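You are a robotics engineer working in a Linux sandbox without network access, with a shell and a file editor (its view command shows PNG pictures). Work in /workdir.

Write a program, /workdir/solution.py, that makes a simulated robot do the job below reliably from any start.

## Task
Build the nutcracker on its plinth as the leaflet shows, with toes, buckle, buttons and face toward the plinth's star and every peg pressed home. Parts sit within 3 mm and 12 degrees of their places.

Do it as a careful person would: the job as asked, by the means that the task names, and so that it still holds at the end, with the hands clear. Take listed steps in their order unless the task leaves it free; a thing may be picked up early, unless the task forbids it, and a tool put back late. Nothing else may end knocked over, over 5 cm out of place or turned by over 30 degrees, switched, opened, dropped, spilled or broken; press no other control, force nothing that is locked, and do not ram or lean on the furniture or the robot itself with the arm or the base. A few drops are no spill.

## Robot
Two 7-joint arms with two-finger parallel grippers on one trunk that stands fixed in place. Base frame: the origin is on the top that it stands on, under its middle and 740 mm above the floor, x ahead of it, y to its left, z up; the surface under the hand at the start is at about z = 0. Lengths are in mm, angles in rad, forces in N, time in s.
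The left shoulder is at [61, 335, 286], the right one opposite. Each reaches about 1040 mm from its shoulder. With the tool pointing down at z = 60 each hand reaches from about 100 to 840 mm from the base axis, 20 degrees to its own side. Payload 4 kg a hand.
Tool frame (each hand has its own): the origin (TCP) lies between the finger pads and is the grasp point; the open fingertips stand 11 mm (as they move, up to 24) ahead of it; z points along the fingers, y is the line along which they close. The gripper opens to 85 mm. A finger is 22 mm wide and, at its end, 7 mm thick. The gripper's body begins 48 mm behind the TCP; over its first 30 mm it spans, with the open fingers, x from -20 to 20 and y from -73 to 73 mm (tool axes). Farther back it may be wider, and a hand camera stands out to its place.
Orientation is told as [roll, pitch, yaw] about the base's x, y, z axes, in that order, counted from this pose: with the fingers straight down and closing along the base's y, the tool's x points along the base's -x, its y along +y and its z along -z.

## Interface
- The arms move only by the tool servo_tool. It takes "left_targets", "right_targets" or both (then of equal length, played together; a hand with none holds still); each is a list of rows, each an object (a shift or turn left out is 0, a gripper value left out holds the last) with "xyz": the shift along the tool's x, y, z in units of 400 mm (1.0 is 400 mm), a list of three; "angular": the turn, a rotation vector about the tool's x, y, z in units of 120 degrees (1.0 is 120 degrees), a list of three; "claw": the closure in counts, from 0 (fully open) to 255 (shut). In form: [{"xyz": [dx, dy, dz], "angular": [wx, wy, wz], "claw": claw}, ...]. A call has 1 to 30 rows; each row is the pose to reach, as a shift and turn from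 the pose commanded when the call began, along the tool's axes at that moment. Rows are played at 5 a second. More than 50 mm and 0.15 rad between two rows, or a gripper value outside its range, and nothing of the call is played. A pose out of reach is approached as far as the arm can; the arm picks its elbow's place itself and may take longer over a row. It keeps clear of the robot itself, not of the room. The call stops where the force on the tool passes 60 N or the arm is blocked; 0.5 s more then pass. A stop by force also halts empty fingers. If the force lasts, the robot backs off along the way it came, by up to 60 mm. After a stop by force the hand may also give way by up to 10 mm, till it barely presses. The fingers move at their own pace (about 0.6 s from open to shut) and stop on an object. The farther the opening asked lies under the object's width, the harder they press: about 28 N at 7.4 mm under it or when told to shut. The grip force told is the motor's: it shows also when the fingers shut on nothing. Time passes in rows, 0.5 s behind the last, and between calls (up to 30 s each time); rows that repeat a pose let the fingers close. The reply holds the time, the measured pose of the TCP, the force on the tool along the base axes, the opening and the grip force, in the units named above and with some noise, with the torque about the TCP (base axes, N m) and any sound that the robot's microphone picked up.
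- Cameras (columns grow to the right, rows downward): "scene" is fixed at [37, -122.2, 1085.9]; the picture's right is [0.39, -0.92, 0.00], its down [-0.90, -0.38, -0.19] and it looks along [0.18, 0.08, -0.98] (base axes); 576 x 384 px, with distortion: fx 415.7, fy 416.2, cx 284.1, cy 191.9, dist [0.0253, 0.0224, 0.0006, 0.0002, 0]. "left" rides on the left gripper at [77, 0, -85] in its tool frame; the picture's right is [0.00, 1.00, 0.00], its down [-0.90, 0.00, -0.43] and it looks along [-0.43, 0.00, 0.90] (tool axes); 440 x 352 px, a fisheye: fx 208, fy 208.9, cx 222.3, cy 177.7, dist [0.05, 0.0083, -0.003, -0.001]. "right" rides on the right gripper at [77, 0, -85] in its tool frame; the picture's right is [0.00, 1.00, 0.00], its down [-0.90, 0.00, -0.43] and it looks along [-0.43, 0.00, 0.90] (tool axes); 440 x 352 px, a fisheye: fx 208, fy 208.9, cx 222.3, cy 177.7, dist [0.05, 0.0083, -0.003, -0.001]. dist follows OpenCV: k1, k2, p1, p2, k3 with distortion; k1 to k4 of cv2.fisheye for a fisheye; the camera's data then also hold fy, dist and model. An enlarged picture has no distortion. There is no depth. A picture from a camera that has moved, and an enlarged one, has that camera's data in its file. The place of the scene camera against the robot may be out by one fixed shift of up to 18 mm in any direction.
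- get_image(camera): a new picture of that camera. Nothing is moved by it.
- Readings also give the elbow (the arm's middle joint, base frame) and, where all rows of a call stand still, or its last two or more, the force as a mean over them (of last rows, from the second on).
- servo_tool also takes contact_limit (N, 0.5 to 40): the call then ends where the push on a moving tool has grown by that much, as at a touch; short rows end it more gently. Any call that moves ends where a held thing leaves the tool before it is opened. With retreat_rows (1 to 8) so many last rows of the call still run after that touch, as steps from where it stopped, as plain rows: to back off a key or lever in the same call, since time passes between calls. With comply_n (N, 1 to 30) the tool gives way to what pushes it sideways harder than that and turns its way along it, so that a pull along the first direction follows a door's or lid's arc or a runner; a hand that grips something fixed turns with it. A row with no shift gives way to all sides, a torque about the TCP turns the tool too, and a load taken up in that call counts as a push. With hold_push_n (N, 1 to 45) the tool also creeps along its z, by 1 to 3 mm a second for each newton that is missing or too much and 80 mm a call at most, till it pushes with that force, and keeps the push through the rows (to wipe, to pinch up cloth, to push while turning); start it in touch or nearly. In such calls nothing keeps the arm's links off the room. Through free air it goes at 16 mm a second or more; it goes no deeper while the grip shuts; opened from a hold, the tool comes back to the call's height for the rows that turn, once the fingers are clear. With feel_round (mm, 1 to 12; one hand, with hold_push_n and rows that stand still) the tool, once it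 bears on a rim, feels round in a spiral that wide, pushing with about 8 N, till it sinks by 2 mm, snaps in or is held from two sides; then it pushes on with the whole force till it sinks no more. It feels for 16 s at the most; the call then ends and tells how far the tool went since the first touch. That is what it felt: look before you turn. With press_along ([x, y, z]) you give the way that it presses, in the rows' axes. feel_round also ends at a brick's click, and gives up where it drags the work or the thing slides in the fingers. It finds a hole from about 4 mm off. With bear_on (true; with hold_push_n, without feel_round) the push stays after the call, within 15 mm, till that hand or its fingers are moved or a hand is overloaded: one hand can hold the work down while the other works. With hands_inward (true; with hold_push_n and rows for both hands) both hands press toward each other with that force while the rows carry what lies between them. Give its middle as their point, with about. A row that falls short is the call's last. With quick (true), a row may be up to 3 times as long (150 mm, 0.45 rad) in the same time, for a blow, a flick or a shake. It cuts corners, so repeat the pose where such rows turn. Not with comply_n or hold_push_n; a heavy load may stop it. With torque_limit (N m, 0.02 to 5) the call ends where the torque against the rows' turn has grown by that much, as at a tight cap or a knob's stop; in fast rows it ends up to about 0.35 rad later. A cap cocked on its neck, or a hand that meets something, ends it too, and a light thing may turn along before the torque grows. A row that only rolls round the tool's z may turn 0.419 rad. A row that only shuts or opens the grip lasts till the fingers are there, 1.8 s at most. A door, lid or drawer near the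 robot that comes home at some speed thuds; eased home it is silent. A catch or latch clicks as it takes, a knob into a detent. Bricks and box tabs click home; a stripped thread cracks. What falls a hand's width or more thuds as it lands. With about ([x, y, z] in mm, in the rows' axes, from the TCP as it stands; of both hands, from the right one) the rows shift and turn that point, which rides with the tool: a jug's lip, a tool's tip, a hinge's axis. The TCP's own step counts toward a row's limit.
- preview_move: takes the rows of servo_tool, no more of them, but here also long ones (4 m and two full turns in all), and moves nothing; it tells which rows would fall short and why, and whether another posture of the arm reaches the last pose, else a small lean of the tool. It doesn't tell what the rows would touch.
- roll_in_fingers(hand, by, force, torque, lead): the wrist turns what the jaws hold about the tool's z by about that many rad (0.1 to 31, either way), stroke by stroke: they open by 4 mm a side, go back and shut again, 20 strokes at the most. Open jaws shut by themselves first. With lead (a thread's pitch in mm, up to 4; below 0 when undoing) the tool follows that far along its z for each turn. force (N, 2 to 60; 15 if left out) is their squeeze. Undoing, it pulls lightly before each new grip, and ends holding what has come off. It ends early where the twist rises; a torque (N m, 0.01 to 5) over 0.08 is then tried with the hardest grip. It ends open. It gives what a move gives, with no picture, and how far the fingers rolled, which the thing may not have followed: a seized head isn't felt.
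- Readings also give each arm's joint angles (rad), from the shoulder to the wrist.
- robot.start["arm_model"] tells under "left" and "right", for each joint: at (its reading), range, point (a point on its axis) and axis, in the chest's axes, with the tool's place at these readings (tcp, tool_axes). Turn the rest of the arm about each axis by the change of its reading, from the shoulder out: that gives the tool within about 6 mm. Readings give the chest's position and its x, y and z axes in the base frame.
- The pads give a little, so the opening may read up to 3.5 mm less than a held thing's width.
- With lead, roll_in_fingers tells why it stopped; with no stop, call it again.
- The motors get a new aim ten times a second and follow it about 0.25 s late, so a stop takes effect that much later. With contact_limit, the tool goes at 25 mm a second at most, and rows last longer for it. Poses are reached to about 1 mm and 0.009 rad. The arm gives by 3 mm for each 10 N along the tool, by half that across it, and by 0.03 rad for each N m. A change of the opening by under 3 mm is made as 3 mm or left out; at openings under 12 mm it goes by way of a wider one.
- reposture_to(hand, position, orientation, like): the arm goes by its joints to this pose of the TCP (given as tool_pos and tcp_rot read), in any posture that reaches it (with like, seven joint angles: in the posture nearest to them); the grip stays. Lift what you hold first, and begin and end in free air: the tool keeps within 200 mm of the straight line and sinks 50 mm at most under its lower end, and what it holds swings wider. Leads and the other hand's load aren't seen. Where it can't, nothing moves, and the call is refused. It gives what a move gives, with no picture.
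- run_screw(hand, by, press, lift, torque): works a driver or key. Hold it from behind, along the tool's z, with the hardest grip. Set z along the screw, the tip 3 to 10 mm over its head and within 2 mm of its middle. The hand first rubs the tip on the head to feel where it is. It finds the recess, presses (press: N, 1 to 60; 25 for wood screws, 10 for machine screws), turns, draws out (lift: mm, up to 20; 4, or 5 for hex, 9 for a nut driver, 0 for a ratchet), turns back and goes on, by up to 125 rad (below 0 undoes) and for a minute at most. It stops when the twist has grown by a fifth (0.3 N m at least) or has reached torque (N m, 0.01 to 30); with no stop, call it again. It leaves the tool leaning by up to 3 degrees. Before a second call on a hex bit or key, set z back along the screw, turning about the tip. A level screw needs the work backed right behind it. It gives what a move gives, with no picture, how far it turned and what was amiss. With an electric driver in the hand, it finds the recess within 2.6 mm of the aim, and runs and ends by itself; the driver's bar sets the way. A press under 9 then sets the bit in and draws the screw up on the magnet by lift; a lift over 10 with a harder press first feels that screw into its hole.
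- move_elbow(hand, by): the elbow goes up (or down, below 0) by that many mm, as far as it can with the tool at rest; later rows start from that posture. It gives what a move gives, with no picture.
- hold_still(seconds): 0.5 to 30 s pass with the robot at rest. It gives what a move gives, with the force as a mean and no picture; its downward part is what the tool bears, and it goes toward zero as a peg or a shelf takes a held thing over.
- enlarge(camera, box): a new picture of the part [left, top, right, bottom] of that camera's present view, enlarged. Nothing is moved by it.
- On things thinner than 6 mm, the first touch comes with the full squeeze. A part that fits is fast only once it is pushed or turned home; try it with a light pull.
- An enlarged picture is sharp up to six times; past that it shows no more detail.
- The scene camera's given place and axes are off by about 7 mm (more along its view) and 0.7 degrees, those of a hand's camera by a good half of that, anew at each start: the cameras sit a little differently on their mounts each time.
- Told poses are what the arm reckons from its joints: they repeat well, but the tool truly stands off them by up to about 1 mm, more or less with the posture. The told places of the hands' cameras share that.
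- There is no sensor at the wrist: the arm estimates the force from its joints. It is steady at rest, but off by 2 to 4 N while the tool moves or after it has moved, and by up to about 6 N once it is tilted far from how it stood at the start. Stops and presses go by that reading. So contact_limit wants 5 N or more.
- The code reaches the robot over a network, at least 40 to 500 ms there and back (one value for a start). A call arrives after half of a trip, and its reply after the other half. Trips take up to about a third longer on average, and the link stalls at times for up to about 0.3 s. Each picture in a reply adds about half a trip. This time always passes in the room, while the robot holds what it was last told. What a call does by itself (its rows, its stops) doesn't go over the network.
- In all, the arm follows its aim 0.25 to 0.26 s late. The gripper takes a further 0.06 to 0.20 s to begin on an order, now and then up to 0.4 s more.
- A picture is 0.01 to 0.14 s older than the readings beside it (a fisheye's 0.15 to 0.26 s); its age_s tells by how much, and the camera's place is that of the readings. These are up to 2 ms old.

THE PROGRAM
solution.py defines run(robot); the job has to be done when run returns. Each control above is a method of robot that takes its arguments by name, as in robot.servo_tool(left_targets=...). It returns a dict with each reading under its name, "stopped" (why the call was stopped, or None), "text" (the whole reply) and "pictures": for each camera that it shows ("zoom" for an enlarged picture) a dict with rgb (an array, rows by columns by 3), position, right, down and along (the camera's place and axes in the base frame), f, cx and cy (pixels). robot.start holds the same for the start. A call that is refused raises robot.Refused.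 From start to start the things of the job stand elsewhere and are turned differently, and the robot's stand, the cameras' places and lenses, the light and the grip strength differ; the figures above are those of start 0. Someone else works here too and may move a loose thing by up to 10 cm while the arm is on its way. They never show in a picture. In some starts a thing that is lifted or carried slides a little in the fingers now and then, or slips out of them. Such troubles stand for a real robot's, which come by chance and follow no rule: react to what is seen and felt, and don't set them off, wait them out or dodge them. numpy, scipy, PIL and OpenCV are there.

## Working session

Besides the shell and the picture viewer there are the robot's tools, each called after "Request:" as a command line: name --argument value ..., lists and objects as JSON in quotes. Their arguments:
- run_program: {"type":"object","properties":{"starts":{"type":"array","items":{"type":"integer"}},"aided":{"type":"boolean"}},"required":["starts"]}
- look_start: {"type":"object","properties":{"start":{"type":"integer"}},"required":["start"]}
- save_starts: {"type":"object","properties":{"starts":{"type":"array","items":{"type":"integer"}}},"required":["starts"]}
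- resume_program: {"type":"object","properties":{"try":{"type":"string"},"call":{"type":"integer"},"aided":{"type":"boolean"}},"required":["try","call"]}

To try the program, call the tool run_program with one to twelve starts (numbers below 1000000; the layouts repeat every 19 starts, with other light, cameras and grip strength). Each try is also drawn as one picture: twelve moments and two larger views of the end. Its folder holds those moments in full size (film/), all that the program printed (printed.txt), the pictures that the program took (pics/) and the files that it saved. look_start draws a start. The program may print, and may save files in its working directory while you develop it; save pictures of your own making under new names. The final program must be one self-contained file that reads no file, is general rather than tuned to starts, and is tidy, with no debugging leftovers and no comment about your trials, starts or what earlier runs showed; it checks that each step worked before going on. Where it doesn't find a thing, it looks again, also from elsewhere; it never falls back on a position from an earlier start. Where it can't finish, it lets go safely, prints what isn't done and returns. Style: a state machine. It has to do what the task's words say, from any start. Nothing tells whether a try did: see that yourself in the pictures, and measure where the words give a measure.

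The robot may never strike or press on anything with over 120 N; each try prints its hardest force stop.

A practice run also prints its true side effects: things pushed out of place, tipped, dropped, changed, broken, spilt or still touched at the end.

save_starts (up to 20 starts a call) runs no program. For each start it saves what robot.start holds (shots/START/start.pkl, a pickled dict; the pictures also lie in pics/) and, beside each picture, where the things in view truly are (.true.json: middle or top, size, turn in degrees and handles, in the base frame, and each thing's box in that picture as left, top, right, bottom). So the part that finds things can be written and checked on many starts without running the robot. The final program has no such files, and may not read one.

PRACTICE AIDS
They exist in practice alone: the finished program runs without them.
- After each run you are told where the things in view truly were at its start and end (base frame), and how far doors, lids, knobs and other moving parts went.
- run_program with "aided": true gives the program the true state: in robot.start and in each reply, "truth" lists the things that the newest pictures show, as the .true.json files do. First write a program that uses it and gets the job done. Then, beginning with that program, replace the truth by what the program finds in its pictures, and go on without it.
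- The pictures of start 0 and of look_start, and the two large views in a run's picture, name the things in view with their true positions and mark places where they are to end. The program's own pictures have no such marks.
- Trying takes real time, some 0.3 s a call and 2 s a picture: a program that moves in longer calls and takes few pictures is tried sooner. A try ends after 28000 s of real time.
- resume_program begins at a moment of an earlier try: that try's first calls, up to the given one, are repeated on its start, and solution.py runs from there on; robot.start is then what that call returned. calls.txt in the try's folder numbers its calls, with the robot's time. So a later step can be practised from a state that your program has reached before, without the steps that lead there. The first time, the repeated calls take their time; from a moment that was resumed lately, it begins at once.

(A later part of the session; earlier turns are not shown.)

```bash
cd /workdir; ls dev; wc -l dev/p*.py; cat dev/p0_head.py dev/p1_solid.py dev/p1b_parts.py
```

```text
dv.py
exp3.py
gmm.py
lab0.pkl
lab0.py
old
p0_head.py
p1_solid.py
p1b_parts.py
p1c_tones.py
p2_view.py
p2b_fit.py
p2c_search.py
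p3_robot.py
p4_arm.py
p5_room.py
show.py
t.py
t_room.py
truth_help.py
   72 dev/p0_head.py
  130 dev/p1_solid.py
  120 dev/p1b_parts.py
   26 dev/p1c_tones.py
  156 dev/p2_view.py
   77 dev/p2b_fit.py
   98 dev/p2c_search.py
  154 dev/p3_robot.py
  219 dev/p4_arm.py
  201 dev/p5_room.py
 1253 total
"""Builds the wooden nutcracker on its plinth with two arms and their hand cameras."""
import copy
import functools
import itertools

import cv2
import numpy as np
from scipy.sparse.csgraph import dijkstra
from scipy.spatial import ConvexHull
from scipy.spatial.transform import Rotation

HANDS = ("left", "right")
UP = np.array([0.0, 0.0, 1.0])


# ---------------------------------------------------------------- rigid transforms

def unit(v):
    v = np.asarray(v, float)
    return v / (np.linalg.norm(v, axis=-1, keepdims=True) + 1e-12)


def turn(rotvec):
    return Rotation.from_rotvec(np.reshape(rotvec, (-1, 3))).as_matrix().reshape(np.shape(rotvec) + (3,))


def turn_about(axis, degrees):
    return turn(np.multiply.outer(np.radians(degrees), np.eye(3)["xyz".index(axis)]))


def rotvec_of(rot):
    return Rotation.from_matrix(rot.reshape(-1, 3, 3)).as_rotvec().reshape(rot.shape[:-1])


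def pose_of(place=(0, 0, 0), rot=np.eye(3)):
    """A 4 x 4 pose, or a stack of them."""
    place, rot = np.asarray(place, float), np.asarray(rot, float)
    pose = np.zeros(np.broadcast_shapes(place.shape[:-1], rot.shape[:-2]) + (4, 4))
    pose[..., :3, :3], pose[..., :3, 3], pose[..., 3, 3] = rot, place, 1
    return pose


def inverse(pose):
    rot = np.swapaxes(pose[..., :3, :3], -1, -2)
    return pose_of(-(rot @ pose[..., :3, 3:])[..., 0], rot)


def carry(pose, points):
    return np.asarray(points, float) @ np.swapaxes(pose[..., :3, :3], -1, -2) + (
        pose[..., None, :3, 3] if np.ndim(points) > 1 else pose[..., :3, 3])


def shifted(pose, by):
    return pose_of(pose[..., :3, 3] + by, pose[..., :3, :3])


def nudged(pose, twist, pivot):
    """The pose, shifted and turned about a pivot, all in the base frame."""
    rot = turn(twist[..., 3:])
    place = (rot @ (pose[..., :3, 3] - pivot)[..., None])[..., 0] + pivot + twist[..., :3]
    return pose_of(place, rot @ pose[..., :3, :3])


def degrees_between(a, b):
    return np.degrees(np.arccos(np.clip(np.sum(unit(a) * unit(b), -1), -1, 1)))


def gap_between(a, b):
    """Distance (mm) and angle (degrees) between two poses."""
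    return (np.linalg.norm(a[:3, 3] - b[:3, 3]),
            np.degrees(np.linalg.norm(rotvec_of(a[:3, :3].T @ b[:3, :3]))))


# ---------------------------------------------------------------- shapes

PAINTS = ("table", "wood", "green", "red", "blue", "gold", "white", "black", "skin", "hole", "hand", "paper")
PAINT = {name: index for index, name in enumerate(PAINTS)}
NOTHING = len(PAINTS)


class Solid:
    """The convex hull of some points, in one paint."""

    def __init__(self, points, paint):
        points = np.unique(np.round(np.asarray(points, float), 6), axis=0)
        hull = ConvexHull(points)
        self.paint = PAINT[paint]
        self.corners = points[hull.vertices]
        self.triangles, self.triangle_normals = points[hull.simplices], hull.equations[:, :3]
        _, first = np.unique(np.round(hull.equations, 4) + 0.0, axis=0, return_index=True)
        self.planes = hull.equations[first]
        self.centre = (points.min(0) + points.max(0)) / 2
        self.radius = np.linalg.norm(points - self.centre, axis=1).max() + 1e-3
        face, corner = np.nonzero(hull.neighbors > np.arange(len(hull.simplices))[:, None])
        normals = hull.equations[np.stack([face, hull.neighbors[face, corner]], 1), :3]
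        ends = points[hull.simplices[face[:, None], (corner[:, None] + [1, 2]) % 3]]
        bent = np.sum(normals[:, 0] * normals[:, 1], 1) < 0.9999
        self.edges, self.edge_normals = ends[bent], normals[bent]


def outline(radius, half=(0, 0), at=(0, 0), sides=32):
    """A circle, or a rectangle of that half size grown by the radius."""
    angle = (np.arange(sides) + 0.5) * 2 * np.pi / sides
    way = np.stack([np.cos(angle), np.sin(angle)], 1)
    grow = 1 / np.cos(np.pi / sides) if any(half) else 1 + (np.pi / sides) ** 2 / 3
    return way * radius * grow + np.sign(way) * half + at


def loft(paint, *rings, half=(0, 0), at=(0, 0), sides=32):
    """A convex upright body through (height, radius) rings."""
    return Solid([(x, y, z) for z, r in rings for x, y in outline(r, half, at, sides)], paint)


def block(paint, xs, ys, zs, rounding=0.0):
    low, high = np.array([xs, ys, zs], float).T
    if not rounding:
        return Solid(list(itertools.product(xs, ys, zs)), paint)
    ways = unit([w for w in itertools.product((-1, -1e-6, 1e-6, 1), repeat=3) if max(np.abs(w)) == 1])
    return Solid(np.where(ways > 0, high - rounding, low + rounding) + np.round(ways, 4) * rounding, paint)


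def stud(paint, at, radii):
    ways = unit([w for w in itertools.product((-1, 0, 1), repeat=3) if any(w)])
    return Solid(np.add(at, ways * radii * 1.04), paint)


def peg(root, tip, radius=4.0, at=(0, 0)):
    return loft("wood", (root, radius), (tip + np.sign(root - tip) * 1.2, radius), (tip, radius - 0.9),
                at=at, sides=20)


def hole(z, radius=4.1, at=(0, 0)):
    return loft("hole", (z - 0.03, radius), (z + 0.03, radius), at=at, sides=20)


def bulk(xs, ys, zs, rounding=0.0):
    """A box with rounded upright edges, as far as keeping clear of a thing goes."""
    spans = np.array([xs, ys, zs], float)
    return spans.mean(1), np.ptp(spans, axis=1) / 2, rounding


def barrel(radius, zs, at=(0, 0)):
    return bulk((at[0] - radius, at[0] + radius), (at[1] - radius, at[1] + radius), zs, radius)


class Shape:
    """A rigid thing: solids for how it looks, bulks for the room that it takes."""

    def __init__(self, solids, bulks=None):
        self.solids = solids
        self.bulks = bulks or [bulk(*np.transpose([s.corners.min(0), s.corners.max(0)])) for s in solids]
        self.corners = np.concatenate([s.corners for s in solids])
        self.centre = (self.corners.min(0) + self.corners.max(0)) / 2
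        self.radius = np.linalg.norm(self.corners - self.centre, axis=1).max()
        self.edges = np.concatenate([s.edges for s in solids])
        self.edge_normals = np.concatenate([s.edge_normals for s in solids])
        self.sharp = np.sum(self.edge_normals[:, 0] * self.edge_normals[:, 1], 1) < 0.6
        self._skins = {}

    def cast(self, origin, rays):
        """Distance, paint and normal of what unit rays from one origin meet first."""
        depth, paint = np.full(len(rays), np.inf), np.full(len(rays), NOTHING)
        normal = np.zeros((len(rays), 3))
        for solid in self.solids:
            to = solid.centre - origin
            near = np.nonzero(to @ to - (rays @ to) ** 2 < solid.radius ** 2)[0]
            if not len(near):
                continue
            slope = rays[near] @ solid.planes[:, :3].T
            reach = -(solid.planes[:, :3] @ origin + solid.planes[:, 3]) / np.where(slope == 0, 1e-12, slope)
            entries = np.where(slope < 0, reach, -np.inf)
            face = entries.argmax(1)
            entry = entries[np.arange(len(near)), face]
            hit = (entry > 0) & (entry < np.where(slope >= 0, reach, np.inf).min(1)) & (entry < depth[near])
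            near = near[hit]
            depth[near], paint[near], normal[near] = entry[hit], solid.paint, solid.planes[face[hit], :3]
        return depth, paint, normal

    def distance(self, points):
        """About how far points lie outside (below 0: inside)."""
        return np.min([(points @ s.planes[:, :3].T + s.planes[:, 3]).max(-1) for s in self.solids], 0)

    def skin(self, count):
        """About so many points spread over the outside: places, normals, paints and the area of each."""
        if count not in self._skins:
            random = np.random.default_rng(0)
            triangles = np.concatenate([s.triangles for s in self.solids])
            normals = np.concatenate([s.triangle_normals for s in self.solids])
            paints = np.concatenate([[s.paint] * len(s.triangles) for s in self.solids])
            areas = np.linalg.norm(np.cross(*np.moveaxis(triangles[:, 1:] - triangles[:, :1], 1, 0)), axis=1) / 2
            drawn = count * 8
            pick = np.searchsorted(np.cumsum(areas), (np.arange(drawn) + 0.5) / drawn * areas.sum())
            points = np.einsum("nk,nkd->nd", random.dirichlet((1, 1, 1), drawn), triangles[pick])
            outer = np.nonzero(self.distance(points + normals[pick] * 0.02) > 0)[0]
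            chosen, apart = [], np.full(len(outer), np.inf)
            for _ in range(count):
                chosen.append(outer[apart.argmax()])
                apart = np.minimum(apart, np.sum((points[outer] - points[chosen[-1]]) ** 2, 1))
            self._skins[count] = (points[chosen], normals[pick[chosen]], paints[pick[chosen]],
                                  areas.sum() * len(outer) / drawn / count)
        return self._skins[count]


def mirrored(solids):
    return [Solid(s.corners * [-1, 1, 1], PAINTS[s.paint]) for s in solids]


def plinth_solids():
    rays = [Solid([(r * np.sin(a + da), y, 12 + r * np.cos(a + da)) for y in (-50, -50.8)
                   for r, da in ((0, 0), (3.3, -np.pi / 5), (8, 0), (3.3, np.pi / 5))], "gold")
            for a in np.arange(5) * 2 * np.pi / 5]
    holes = [hole(24, at=at) for at in PLINTH_HOLES]
    return [loft("green", (0, 7), (24, 7), half=(63, 43), sides=16)] + holes + rays


def leg_solids():
    return [peg(0, -10), loft("black", (0, 10.4), (8, 10.4), (12.8, 9.4)), loft("black", (12.8, 9.4), (29, 10.8)),
            loft("gold", (29, 11.15), (33, 11.15)), loft("white", (33, 9.45), (62, 11)), peg(62, 72),
            block("black", (-7.9, 7.9), (-22, 0), (0, 10), 3.2)]


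def waist_solids():
    return [loft("blue", (0, 21), (11, 21), half=(10, 0)), loft("blue", (11, 20), (15, 20), half=(10, 0)),
            loft("black", (15, 19), (26, 19), half=(10, 0)), block("gold", (-7, 7), (-20, -18), (15.7, 25.3)),
            block("black", (-4.5, 4.5), (-20.1, -18), (18, 23)),
            hole(0, at=(-13, 0)), hole(0, at=(13, 0)), hole(26, at=(-9, 0)), hole(26, at=(9, 0))]


def coat_solids():
    half = [peg(0, -10, at=(9, 0)), block("hole", (20.4, 25.6), (-5.1, 5.1), (47.97, 48.03))]
    half += [stud("gold", (10, -20, z), (2.5, 1.5, 2.5)) for z in (10, 22, 34)]
    braids = [block("white", (-8, 8), (-20.5, -19), (z - 0.8, z + 0.8)) for z in (10, 22, 34)]
    return [loft("red", (0, 20), (48, 20), half=(11, 0)), hole(48)] + half + mirrored(half) + braids


def head_solids():
    hair = [(r * np.cos(a), r * np.sin(a), z) for z, r in ((10, 16.7), (12, 17.9), (39, 17.9), (39.9, 16.9))
            for a in np.radians(np.linspace(-16, 196, 21))]
    half = [stud("white", (7.2, -15, 31), (3, 2, 3.3)), stud("black", (7.2, -16.5, 31), (1.9, 1, 1.9)),
            Solid([(11, -16, 23.3), (8, -16, 19.8), (11, -13, 23.3), (8, -14, 19.8), (0, -18, 23), (0, -18, 20)],
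                  "black")]
    return [peg(0, -10), loft("skin", (0, 10), (10, 10)), loft("skin", (10, 15), (11.7, 17), (40, 17)), hole(40, 4.2),
            Solid(hair, "white"), block("white", (-7, 7), (-18.5, -11), (2, 14), 1),
            block("red", (-7, 7), (-17.6, -14), (14.5, 19.6)), block("white", (-5.8, 5.8), (-17.9, -14), (15.2, 19)),
            Solid([(-2, -16, 23), (2, -16, 23), (0, -20.5, 23), (0, -16.5, 31)], "skin")] + half + mirrored(half)


def hat_solids():
    return [peg(0, -10), loft("black", (0, 19.4), (3, 19.4)), loft("black", (3, 18), (42, 20)),
            loft("gold", (4, 18.9), (9, 18.9)), loft("gold", (37, 20.2), (41, 20.2)), hole(42, 3.3)]


def plume_solids():
    return [peg(0, -9, 3), loft("red", (3, 7.55), (7, 7.55), sides=20),
            loft("white", (0, 4.7), (3, 7.3), (10, 7.4), (16, 7.1), (22.5, 5.1), (27, 1.3), sides=20)]


def drum_solids():
    return [peg(0, -10), loft("red", (0.05, 15.1), (4, 15.1)), loft("blue", (0, 14.8), (26, 14.8)),
            loft("red", (22, 15.1), (25.95, 15.1)), loft("white", (25, 13.7), (26.2, 13.7))]


def shoulder_solids():
    tenon = [(x * (2.5 - cut), y * (5 - cut), z) for x in (-1, 1) for y in (-1, 1)
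             for z, cut in ((0, 0), (-10.4, 0), (-11.5, 0.9))]
    return [block("gold", (-7, 27), (-9, 9), (0, 6), 1.9), Solid(tenon, "wood")]


def straight_arm_solids():
    limb = dict(at=(18, 0), sides=20)
    return shoulder_solids() + [
        loft("red", (0, 8.4), (-37, 7.1), **limb), loft("gold", (-37, 7.4), (-42, 7.4), **limb),
        loft("white", (-42, 5), (-45, 6.8), (-50, 6.8), (-54, 3.8), **limb)]


def bent_arm_solids():
    return mirrored(shoulder_solids() + [
        loft("red", (0, 8.4), (-42, 7), at=(18, 0), sides=20), block("red", (12.5, 23.5), (-18.4, 0), (-42, -31), 1.8),
        loft("white", (-43, 9), (-31, 9), at=(18, -27), sides=20), hole(-31, 5.1, (18, -27))])


def staff_solids():
    return [loft("gold", (-12, 2.5), (-10.5, 3.45), (150, 3.45), sides=16),
            loft("gold", (150, 4.8), (153.5, 7), (163, 7), (174, 1.5), sides=16)]


def board_shape(holes, rack=()):
    return Shape([block("wood", (-135, 135), (-110, 110), (0, 15)), *(block("wood", *spans) for spans in rack),
                  *(hole(15, 4.5, at) for at in holes)],
                 [bulk((-135, 135), (-110, 110), (0, 15)), *(bulk(*spans) for spans in rack)])


def arm_bulks(side):
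    return [bulk(np.multiply(side, (-7, 27)), (-9, 9), (0, 6)), bulk((-2.5, 2.5), (-5, 5), (-11.5, 0))]


PLINTH_HOLES = ((-13, 12), (13, 12), (44, -22), (-41, -15))
BODY_HOLES = ((-35, -60), (-95, -60), (-80, 50), (61, 50), (79, 50))
HEAD_HOLES = ((-90, -60), (-10, -60), (70, -60))
BODY_BOARD = board_shape(BODY_HOLES)
HEAD_BOARD = board_shape(HEAD_HOLES, (((-76, -14), (48, 72), (15, 73)), ((83, 107), (48, 72), (15, 45))))
LEAFLET = Shape([block("paper", (-210, 210), (0, 4), (0, 303))], [bulk((-214, 214), (-4, 165), (0, 307))])
LEAFLET_LEAN = turn_about("x", -29)
PLINTH = Shape(plinth_solids(), [bulk((-70, 70), (-50, 50), (0, 24), 7)])
LEG = Shape(leg_solids(), [barrel(11.2, (0, 62)), barrel(4, (-10, 72)), bulk((-8, 8), (-22, 0), (0, 10), 3)])
DRUM = Shape(drum_solids(), [barrel(15.2, (0, 26)), barrel(4, (-10, 0))])
WAIST = Shape(waist_solids(), [bulk((-31, 31), (-21, 21), (0, 26), 21)])
COAT = Shape(coat_solids(), [bulk((-31, 31), (-20.5, 20.5), (0, 48), 20), bulk((-13, 13), (-4, 4), (-10, 0), 4)])
STRAIGHT_ARM = Shape(straight_arm_solids(), arm_bulks(1) + [barrel(8.4, (-54, 0), (18, 0))])
BENT_ARM = Shape(bent_arm_solids(), arm_bulks(-1) + [barrel(8.4, (-42, 0), (-18, 0)),
                                                     bulk((-27, -9), (-36, 0), (-43, -31), 9)])
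HEAD = Shape(head_solids(), [barrel(18, (10, 40)), barrel(10, (0, 10)), barrel(4, (-10, 0)),
                             bulk((-7, 7), (-20, -10), (2, 31), 3)])
HAT = Shape(hat_solids(), [barrel(20.2, (0, 42)), barrel(4, (-10, 0))])
PLUME = Shape(plume_solids(), [barrel(7.6, (0, 20)), barrel(4, (-9, 27))])
STAFF = Shape(staff_solids(), [barrel(3.5, (-12, 150)), barrel(7, (150, 174))])
POLE = Shape([loft("hand", (0, 52), (105, 52), sides=12), block("hand", (-128, 82), (-30, 30), (80, 108)),
              Solid([(x - z / 5, y, 100 + z) for x, y in outline(26, at=(-10, 0), sides=8) for z in (0, 900)], "hand")],
             [barrel(54, (0, 105)), bulk((-128, 84), (-32, 32), (78, 110)), bulk((-110, 20), (-28, 28), (100, 400)),
              bulk((-300, -40), (-28, 28), (400, 1000))])
ARM_BASE = Shape([loft("hand", (0, 52), (345, 52), sides=16)],
                 [barrel(52, (0, 345)), bulk((-66, 0), (-36, 36), (0, 110), 10)])
```

```bash
cd /workdir/dev; cat p2_view.py p2b_fit.py p2c_search.py
```

```text
def tones_of(rgb):
    red, green, blue = np.moveaxis(np.log(rgb + np.float32(20)), -1, 0)
    return np.stack([red - blue, green - (red + blue) / 2, (red + green + blue) / 3], -1)


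def paint_chances(tones):
    """For each tone, how likely it is of each paint."""
    flat = np.ascontiguousarray(tones.reshape(-1, 3).T, np.float32)
    chances = np.zeros((len(PAINTS), flat.shape[1]), np.float32)
    for paint, weight, mean, factor in TONES:
        lower = np.zeros((3, 3), np.float32)
        lower[np.tril_indices(3)] = factor
        square = np.sum((np.linalg.inv(lower) @ (flat - np.float32(mean)[:, None])) ** 2, 0)
        chances[PAINT[paint]] += weight / np.prod(np.diag(lower)) * (1 + square / 9) ** -6
    chances /= chances.sum(0) + 0.05
    chances[PAINT["hole"]] = 1 / (1 + np.exp((flat[2] - 3.95) / 0.12))
    chances[PAINT["paper"]] = chances[PAINT["white"]]
    return np.ascontiguousarray(chances.T).reshape(tones.shape[:-1] + (-1,))


def colour_cast(tones, usual):
    """The shift that makes these tones those of bare table or wood."""
    plain, cast = np.array([[-0.11, 0.02, 5.05], [0.42, 0.04, 5.15]]), np.array(usual, float)
    for width in (0.1, 0.07, 0.05, 0.035, 0.035):
        off = tones[:, None] - plain - cast
        belief = np.exp(-0.5 * np.sum((off / (width * np.array([[1, 0.5, 9], [1.5, 0.5, 9]]))) ** 2, -1))
        belief /= belief.sum(1, keepdims=True) + 0.1
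        cast += (np.einsum("nk,nkd->d", belief, off) + 60 * (usual - cast)) / (belief.sum() + 60)
    return cast


def pixel_grid(size, step):
    return np.stack(np.meshgrid(*(np.arange(0, n - step + 1, step) + (step - 1) / 2 for n in size)), -1)


def sample(image, pixels):
    flat = pixels.reshape(len(pixels), -1, 2).astype(np.float32)
    got = cv2.remap(image, flat[..., 0], flat[..., 1], cv2.INTER_LINEAR, borderMode=cv2.BORDER_REPLICATE)
    return got.reshape(pixels.shape[:-1] + image.shape[2:])


# ---------------------------------------------------------------- pictures

class View:
    """A pinhole picture, the pose of the camera that took it, and the robot's parts that hide things in it."""

    def __init__(self, picture, pose, hand, hiders):
        self.rgb, self.pose, self.hand, self.hiders = picture["rgb"], pose, hand, hiders
        self.f, self.middle = picture["f"], np.array([picture["cx"], picture["cy"]])
        self.size = np.array(self.rgb.shape[1::-1])
        self.smooth = cv2.GaussianBlur(self.rgb.astype(np.float32), (0, 0), 0.8)
        self.chances = None

    def bare_tones(self, scene):
        """Tones from where table or wood should show."""
        pixels = pixel_grid(self.size, 10)
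        paint = self.cast(scene + self.hiders, pixels.reshape(-1, 2))[1]
        return tones_of(sample(self.smooth, pixels)).reshape(-1, 3)[paint <= PAINT["wood"]]

    def develop(self, scene, usual):
        """Takes the colour cast out and tells the paints apart, at half size."""
        halved = sample(self.smooth, pixel_grid(self.size, 2))
        self.chances = paint_chances(tones_of(halved) - colour_cast(self.bare_tones(scene), usual))
        return self

    def chance_at(self, pixels, paints):
        column, row = np.moveaxis(np.clip((pixels + 0.5) // 2, 0, self.size // 2 - 1).astype(int), -1, 0)
        return self.chances[row, column, paints]

    def evidence(self, scene):
        """At half size: the log odds of each paint against what the scene puts there, and the scene's depth."""
        pixels, small = pixel_grid(self.size, 4), self.chances.shape[1::-1]
        depth, paint = (cv2.resize(a.reshape(pixels.shape[:2]).astype(np.float32), small, interpolation=cv2.INTER_NEAREST)
                        for a in self.cast(scene + self.hiders, pixels.reshape(-1, 2))[:2])
        expected, around = np.zeros(paint.shape, np.float32), np.ones((3, 3), np.uint8)
        for k in np.unique(paint).astype(int):
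            chance = self.chances[..., k] if k < PAINT["hand"] else np.maximum(self.chances[..., PAINT["white"]], 0.3)
            expected = np.maximum(expected, chance * cv2.dilate(np.uint8(paint == k), around))
        depth = np.minimum(depth, cv2.erode(np.where(paint == PAINT["hand"], depth, np.inf), around, iterations=2))
        return np.log((self.chances + 0.05) / (expected[..., None] + 0.05)), depth

    @property
    def eye(self):
        return self.pose[:3, 3]

    def project(self, points):
        local = (points - self.eye) @ self.pose[:3, :3]
        return local[..., :2] * (self.f / np.maximum(local[..., 2:], 1.0)) + self.middle

    def rays(self, pixels):
        flat = (pixels - self.middle) / self.f
        return unit(np.concatenate([flat, np.ones_like(flat[..., :1])], -1)) @ self.pose[:3, :3].T

    def inside(self, pixels, margin=0):
        return np.all((pixels >= margin) & (pixels <= self.size - 1 - margin), -1)

    def cast(self, bodies, pixels):
        """Distance, paint, normal and body number of what is seen at these pixels."""
        rays, count = self.rays(pixels), len(pixels)
        depth, paint = np.full(count, np.inf), np.full(count, NOTHING)
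        normal, owner = np.zeros((count, 3)), np.full(count, -1)
        for number, body in enumerate(bodies):
            to, rot = body.centre - self.eye, body.pose[:3, :3]
            near = np.nonzero(to @ to - (rays @ to) ** 2 < body.shape.radius ** 2)[0]
            if len(near):
                d, p, n = body.shape.cast((self.eye - body.pose[:3, 3]) @ rot, rays[near] @ rot)
                first = d < depth[near]
                near = near[first]
                depth[near], paint[near], normal[near], owner[near] = d[first], p[first], n[first] @ rot.T, number
        return depth, paint, normal, owner


class Body:
    """A shape at a pose."""

    def __init__(self, shape, pose):
        self.shape, self.pose = shape, pose

    @property
    def centre(self):
        return carry(self.pose, self.shape.centre)


def visible_edges(view, body, others, step=1.2):
    """Points on the edges of a body that show in a view, in the body's frame, with
    their normals in the picture, the paints on both sides and the length each stands for."""
    shape = body.shape
    eye = carry(inverse(body.pose), view.eye)
    facing = np.einsum("ekd,ed->ek", shape.edge_normals, eye - shape.edges[:, 0]) > 0
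    edges = shape.edges[(facing[:, 0] != facing[:, 1]) | (facing[:, 0] & shape.sharp)]
    scale = view.f / np.linalg.norm(body.centre - view.eye)
    ends = view.project(carry(body.pose, edges.reshape(-1, 3))).reshape(-1, 2, 2)
    length = np.linalg.norm(ends[:, 1] - ends[:, 0], axis=1)
    step = max(step * scale, 3.0)
    run = np.concatenate([[0], np.cumsum(length)])
    marks = np.arange(step / 2, run[-1], step)
    which = np.searchsorted(run, marks) - 1
    share = ((marks - run[which]) / length[which])[:, None]
    points = edges[which, 0] * (1 - share) + edges[which, 1] * share
    normals = unit(ends[which, 1] - ends[which, 0])[:, ::-1] * [1, -1]
    world = carry(body.pose, points)
    pixels, far = view.project(world), np.linalg.norm(world - view.eye, axis=1)
    keep = view.inside(pixels, 4) & (view.cast([body], pixels)[0] > far - 0.25)
    points, normals, pixels, far = points[keep], normals[keep], pixels[keep], far[keep]
    aside = normals * max(0.3 * scale, 0.8)
    bodies = [body] + others + view.hiders
    (d0, p0, n0, o0), (d1, p1, n1, o1) = view.cast(bodies, pixels - aside), view.cast(bodies, pixels + aside)
    hidden = ((o0 > 0) & (d0 < far - 2.5)) | ((o1 > 0) & (d1 < far - 2.5))
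    for side in (-1, 1):
        hidden |= view.cast(view.hiders, pixels + side * normals * 1.5 * scale)[0] < far + 3
    with np.errstate(invalid="ignore"):
        differs = (p0 != p1) | (np.sum(n0 * n1, 1) < 0.6) | (np.abs(d0 - d1) > 6)
    keep = ~hidden & differs & ((o0 == 0) | (o1 == 0))
    return points[keep], normals[keep], np.stack([p0, p1], 1)[keep], step / scale


def find_edges(view, pixels, normals, paints, reach):
    """Along each edge point's normal, the three offsets that look most like its edge, and how much."""
    steps = np.arange(-reach - 2, reach + 3.0)
    line = pixels[:, None] + normals[:, None] * steps[:, None]
    along = (normals[:, ::-1] * [1, -1])[:, None]
    before, middle, after = (sample(view.smooth, line + along * k) for k in (-1.5, 0, 1.5))
    colour = (before + middle + after) / 3
    across = np.linalg.norm(colour[:, 2:] - colour[:, :-2], axis=2) / 2
    lengthwise = np.linalg.norm(after - before, axis=2)[:, 1:-1] / 3
    level = np.linalg.norm(colour[:, 1:-1], axis=2) + 40
    trust = across ** 2 / (across ** 2 + (0.025 * level) ** 2) * (across > 1.5 * lengthwise)
    known = paints < PAINT["hand"]
    change = 0
    for side, sign in enumerate((-1, 1)):
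        here, there = (view.chance_at(line[:, 1:-1] + way * 3.5 * normals[:, None],
                                      np.minimum(paints[:, side, None], PAINT["hand"])) for way in (sign, -sign))
        change = change + (here - there) * (known[:, side] / np.maximum(known.sum(1), 1))[:, None]
    trust *= np.clip(0.25 + 1.3 * change, 0.02, 1)
    left, mid, right = across[:, :-2], across[:, 1:-1], across[:, 2:]
    weight = ((mid > left) & (mid >= right)) * trust[:, 1:-1]
    offset = steps[2:-2] + np.clip(0.5 * (left - right) / np.minimum(left - 2 * mid + right, -1e-9), -0.5, 0.5)
    best = np.argsort(-weight, 1)[:, :3]
    return np.take_along_axis(offset, best, 1), np.take_along_axis(weight, best, 1)


def fit(views, bodies, slack, fixed=(), reaches=(4, 2, 1, 0.6), view_slack=(0.3, 0.08), mount_slack=None):
    """Moves the bodies till their edges lie on those in the views.

    slack gives for each body how far it may be off (six values, mm and degrees, base axes). Each
    camera may be off by view_slack, and all of them together, as on their mount, by mount_slack.
    Returns, for each body, the share of its edges found and its covariance, then the mount's twist."""
    in_radians = np.array([1, 1, 1] + [np.pi / 180] * 3)
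    spread = np.concatenate([np.array(s) * in_radians for s in slack] + [np.repeat(view_slack, 3) * in_radians]
                            * len(views) + [np.repeat(mount_slack or (1e-4, 1e-4), 3) * in_radians])
    total, mount = np.zeros(len(spread)), slice(-6, None)
    for reach in reaches:
        batches = []
        for (v, view), (b, body) in itertools.product(enumerate(views), enumerate(bodies)):
            others = [o for o in bodies if o is not body] + list(fixed)
            points, normals, paints, length = visible_edges(view, body, others, max(1.0, body.shape.radius / 45))
            if len(points):
                scale = view.f / np.linalg.norm(body.centre - view.eye)
                pixels = view.project(carry(body.pose, points))
                offsets, weights = find_edges(view, pixels, normals, paints, int(np.ceil(reach * scale)) + 1)
                batches.append((v, b, points, normals, np.sum(pixels * normals, 1)[:, None] + offsets, weights, scale))
        for sharpness in (0.7, 0.5, 0.35, 0.35):
            hessian, pull = np.diag(spread ** -2.0), -total / spread ** 2
            found = np.zeros((len(bodies), len(views), 2))
            for v, b, points, normals, goals, weights, scale in batches:
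                view, body = views[v], bodies[b]
                world = carry(body.pose, points)
                local = (world - view.eye) @ view.pose[:3, :3]
                flat = local[:, :2] / local[:, 2:]
                misses = goals - np.sum((flat * view.f + view.middle) * normals, 1)[:, None]
                width = max(reach * sharpness * scale, 0.7)
                belief = weights * np.exp(-0.5 * (misses / width) ** 2)
                weight = belief.sum(1) / (belief.sum(1) + 0.15) * np.minimum(weights.max(1) * 1.5, 1)
                miss = np.sum(belief * misses, 1) / (belief.sum(1) + 1e-12)
                slope = np.c_[normals, -np.sum(normals * flat, 1)] * (view.f / local[:, 2:])
                outward = slope @ view.pose[:3, :3].T
                of_camera = -np.c_[slope, np.cross(local, slope)]
                jacobian = np.c_[outward, np.cross(world - body.centre, outward), of_camera, of_camera]
                index = np.r_[6 * b:6 * b + 6, 6 * (len(bodies) + v):6 * (len(bodies) + v) + 6, -6:0]
                weighted = jacobian.T * (weight / (2.0 * width) ** 2)
                hessian[np.ix_(index, index)] += weighted @ jacobian
                pull[index] += weighted @ miss
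                found[b, v] = np.minimum(belief.max(1) * 2.5, 1).sum(), len(points)
            change = np.linalg.solve(hessian, pull)
            total += change
            twists = change.reshape(-1, 6)
            for body, twist in zip(bodies, twists):
                body.pose = nudged(body.pose, twist, body.centre)
            for view, twist in zip(views, twists[len(bodies):-1] + twists[-1]):
                view.pose = view.pose @ pose_of(twist[:3], turn(twist[3:]))
    return found, np.linalg.inv(hessian), total[mount]


# ---------------------------------------------------------------- searching for poses

class Witness:
    """Views that vouch for poses of a shape by its paints, given the rest of the scene."""

    def __init__(self, views, scene):
        self.views, self.evidence = views, [view.evidence(scene) for view in views]

    def weigh(self, shape, poses, count):
        """For each pose: the log odds summed over the area that shows, and that area (square mm)."""
        points, normals, paints, patch = shape.skin(count)
        points, normals = np.float32(points.T), np.float32(normals.T)
        total, shown = np.zeros(len(poses)), np.zeros(len(poses))
        centres = carry(poses, shape.centre)
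        for view, (odds, depth) in zip(self.views, self.evidence):
            far = np.linalg.norm(centres - view.eye, axis=1)
            near = np.nonzero(view.inside(view.project(centres), -view.f * shape.radius / far.min()))[0]
            if not len(near):
                continue
            seen = np.float32(inverse(view.pose) @ poses[near])
            local = seen[:, :3, :3] @ points + seen[:, :3, 3:]
            x, y, z = local[:, 0], local[:, 1], np.maximum(local[:, 2], 20)
            length = np.sqrt(x * x + y * y + z * z)
            column = np.floor((x / z * view.f + view.middle[0] + 0.5) / 2).astype(np.int32)
            row = np.floor((y / z * view.f + view.middle[1] + 0.5) / 2).astype(np.int32)
            inside = (column >= 0) & (column < depth.shape[1]) & (row >= 0) & (row < depth.shape[0])
            index = (row * depth.shape[1] + column) * inside
            facing = np.maximum(-np.sum((seen[:, :3, :3] @ normals) * local, 1), 0) / length
            area = facing * (inside & (length < depth.ravel()[index] + 3)) * (np.median(far[near]) / length) ** 2
            total[near] += patch * np.sum(area * odds.ravel()[index * odds.shape[2] + paints], 1)
            shown[near] += patch * area.sum(1)
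        return total, shown

    def standing_out(self, points, paints):
        """Whether one of these paints shows at each point in all views that see it, and in some."""
        least = np.full(len(points), np.inf)
        for view, (odds, depth) in zip(self.views, self.evidence):
            pixels = view.project(points)
            column, row = np.clip((pixels + 0.5) // 2, 0, view.size // 2 - 1).astype(int).T
            sees = view.inside(pixels) & (np.linalg.norm(points - view.eye, axis=1) < depth[row, column] + 3)
            best = cv2.dilate(cv2.blur(odds[..., paints].max(-1), (3, 3)), np.ones((5, 5), np.uint8))
            least[sees] = np.minimum(least, best[row, column])[sees]
        return np.isfinite(least) & (least > 0.7)

    def search(self, shape, seeds, spread, keep=12, settle=None, rounds=9):
        """Climbs from the best of the seeds by random steps of about the spread (six values, mm and
        degrees, base axes). Returns the poses reached and their scores, best first."""
        random = np.random.default_rng(len(seeds))
        scores = np.concatenate([self.weigh(shape, batch, 60)[0]
                                 for batch in np.array_split(seeds, len(seeds) // 4000 + 1)])
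        poses = seeds[distinct(shape, seeds, scores, keep, max(spread[:3]) * 1.5)]
        for number in range(rounds):
            steps = random.normal(size=(len(poses), 30, 6)) * spread * 0.78 ** number
            steps *= random.random(steps.shape) < 0.6
            steps[..., 3:] = np.radians(steps[..., 3:])
            steps[:, 0] = 0
            tried = nudged(poses[:, None], steps, carry(poses, shape.centre)[:, None]).reshape(-1, 4, 4)
            tried = settle(shape, tried) if settle else tried
            scores = self.weigh(shape, tried, 200 if number < rounds - 3 else 700)[0].reshape(len(poses), -1)
            poses, scores = tried.reshape(-1, 30, 4, 4)[np.arange(len(poses)), scores.argmax(1)], scores.max(1)
            order = np.argsort(-scores)[:max(3, len(poses) * 3 // 4) if number > 1 else None]
            poses, scores = poses[order], scores[order]
        return poses, scores


def distinct(shape, poses, scores, count, apart):
    """The numbers of the best poses that differ from each other."""
    order = np.argsort(-scores)[:3000]
    marks = carry(poses[order], shape.centre + np.vstack([np.eye(3), -np.eye(3)]) * min(shape.radius, 60) / 2)
    chosen, free = [], np.ones(len(order), bool)
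    while free.any() and len(chosen) < count:
        chosen.append(free.argmax())
        free &= np.linalg.norm(marks - marks[chosen[-1]], axis=2).max(1) > apart
    return order[chosen]


@functools.lru_cache(None)
def resting_turns(shape):
    """Rotations in which a shape can lie or stand on a level top, all yaws included."""
    hull = ConvexHull(shape.corners)
    middle = shape.skin(200)[0].mean(0)
    downs = hull.equations[:, :3]
    heights = -(downs @ middle + hull.equations[:, 3])
    feet = middle + downs * heights[:, None]
    steady = (feet @ downs.T + hull.equations[:, 3]).max(1) < 0.05
    chosen = []
    for down in downs[steady][np.argsort(heights[steady])]:
        if all(degrees_between(down, other) > 35 for other in chosen):
            chosen.append(down)
    lying = np.swapaxes(frame_along(-np.array(chosen)), 1, 2)
    return (turn_about("z", np.arange(0, 360, 20))[:, None] @ lying).reshape(-1, 3, 3)


def poses_at(shape, centres, turns):
    """The shape with its centre at each of the places, in each of the rotations."""
    return pose_of(centres[:, None] - turns @ shape.centre, turns).reshape(-1, 4, 4)
```

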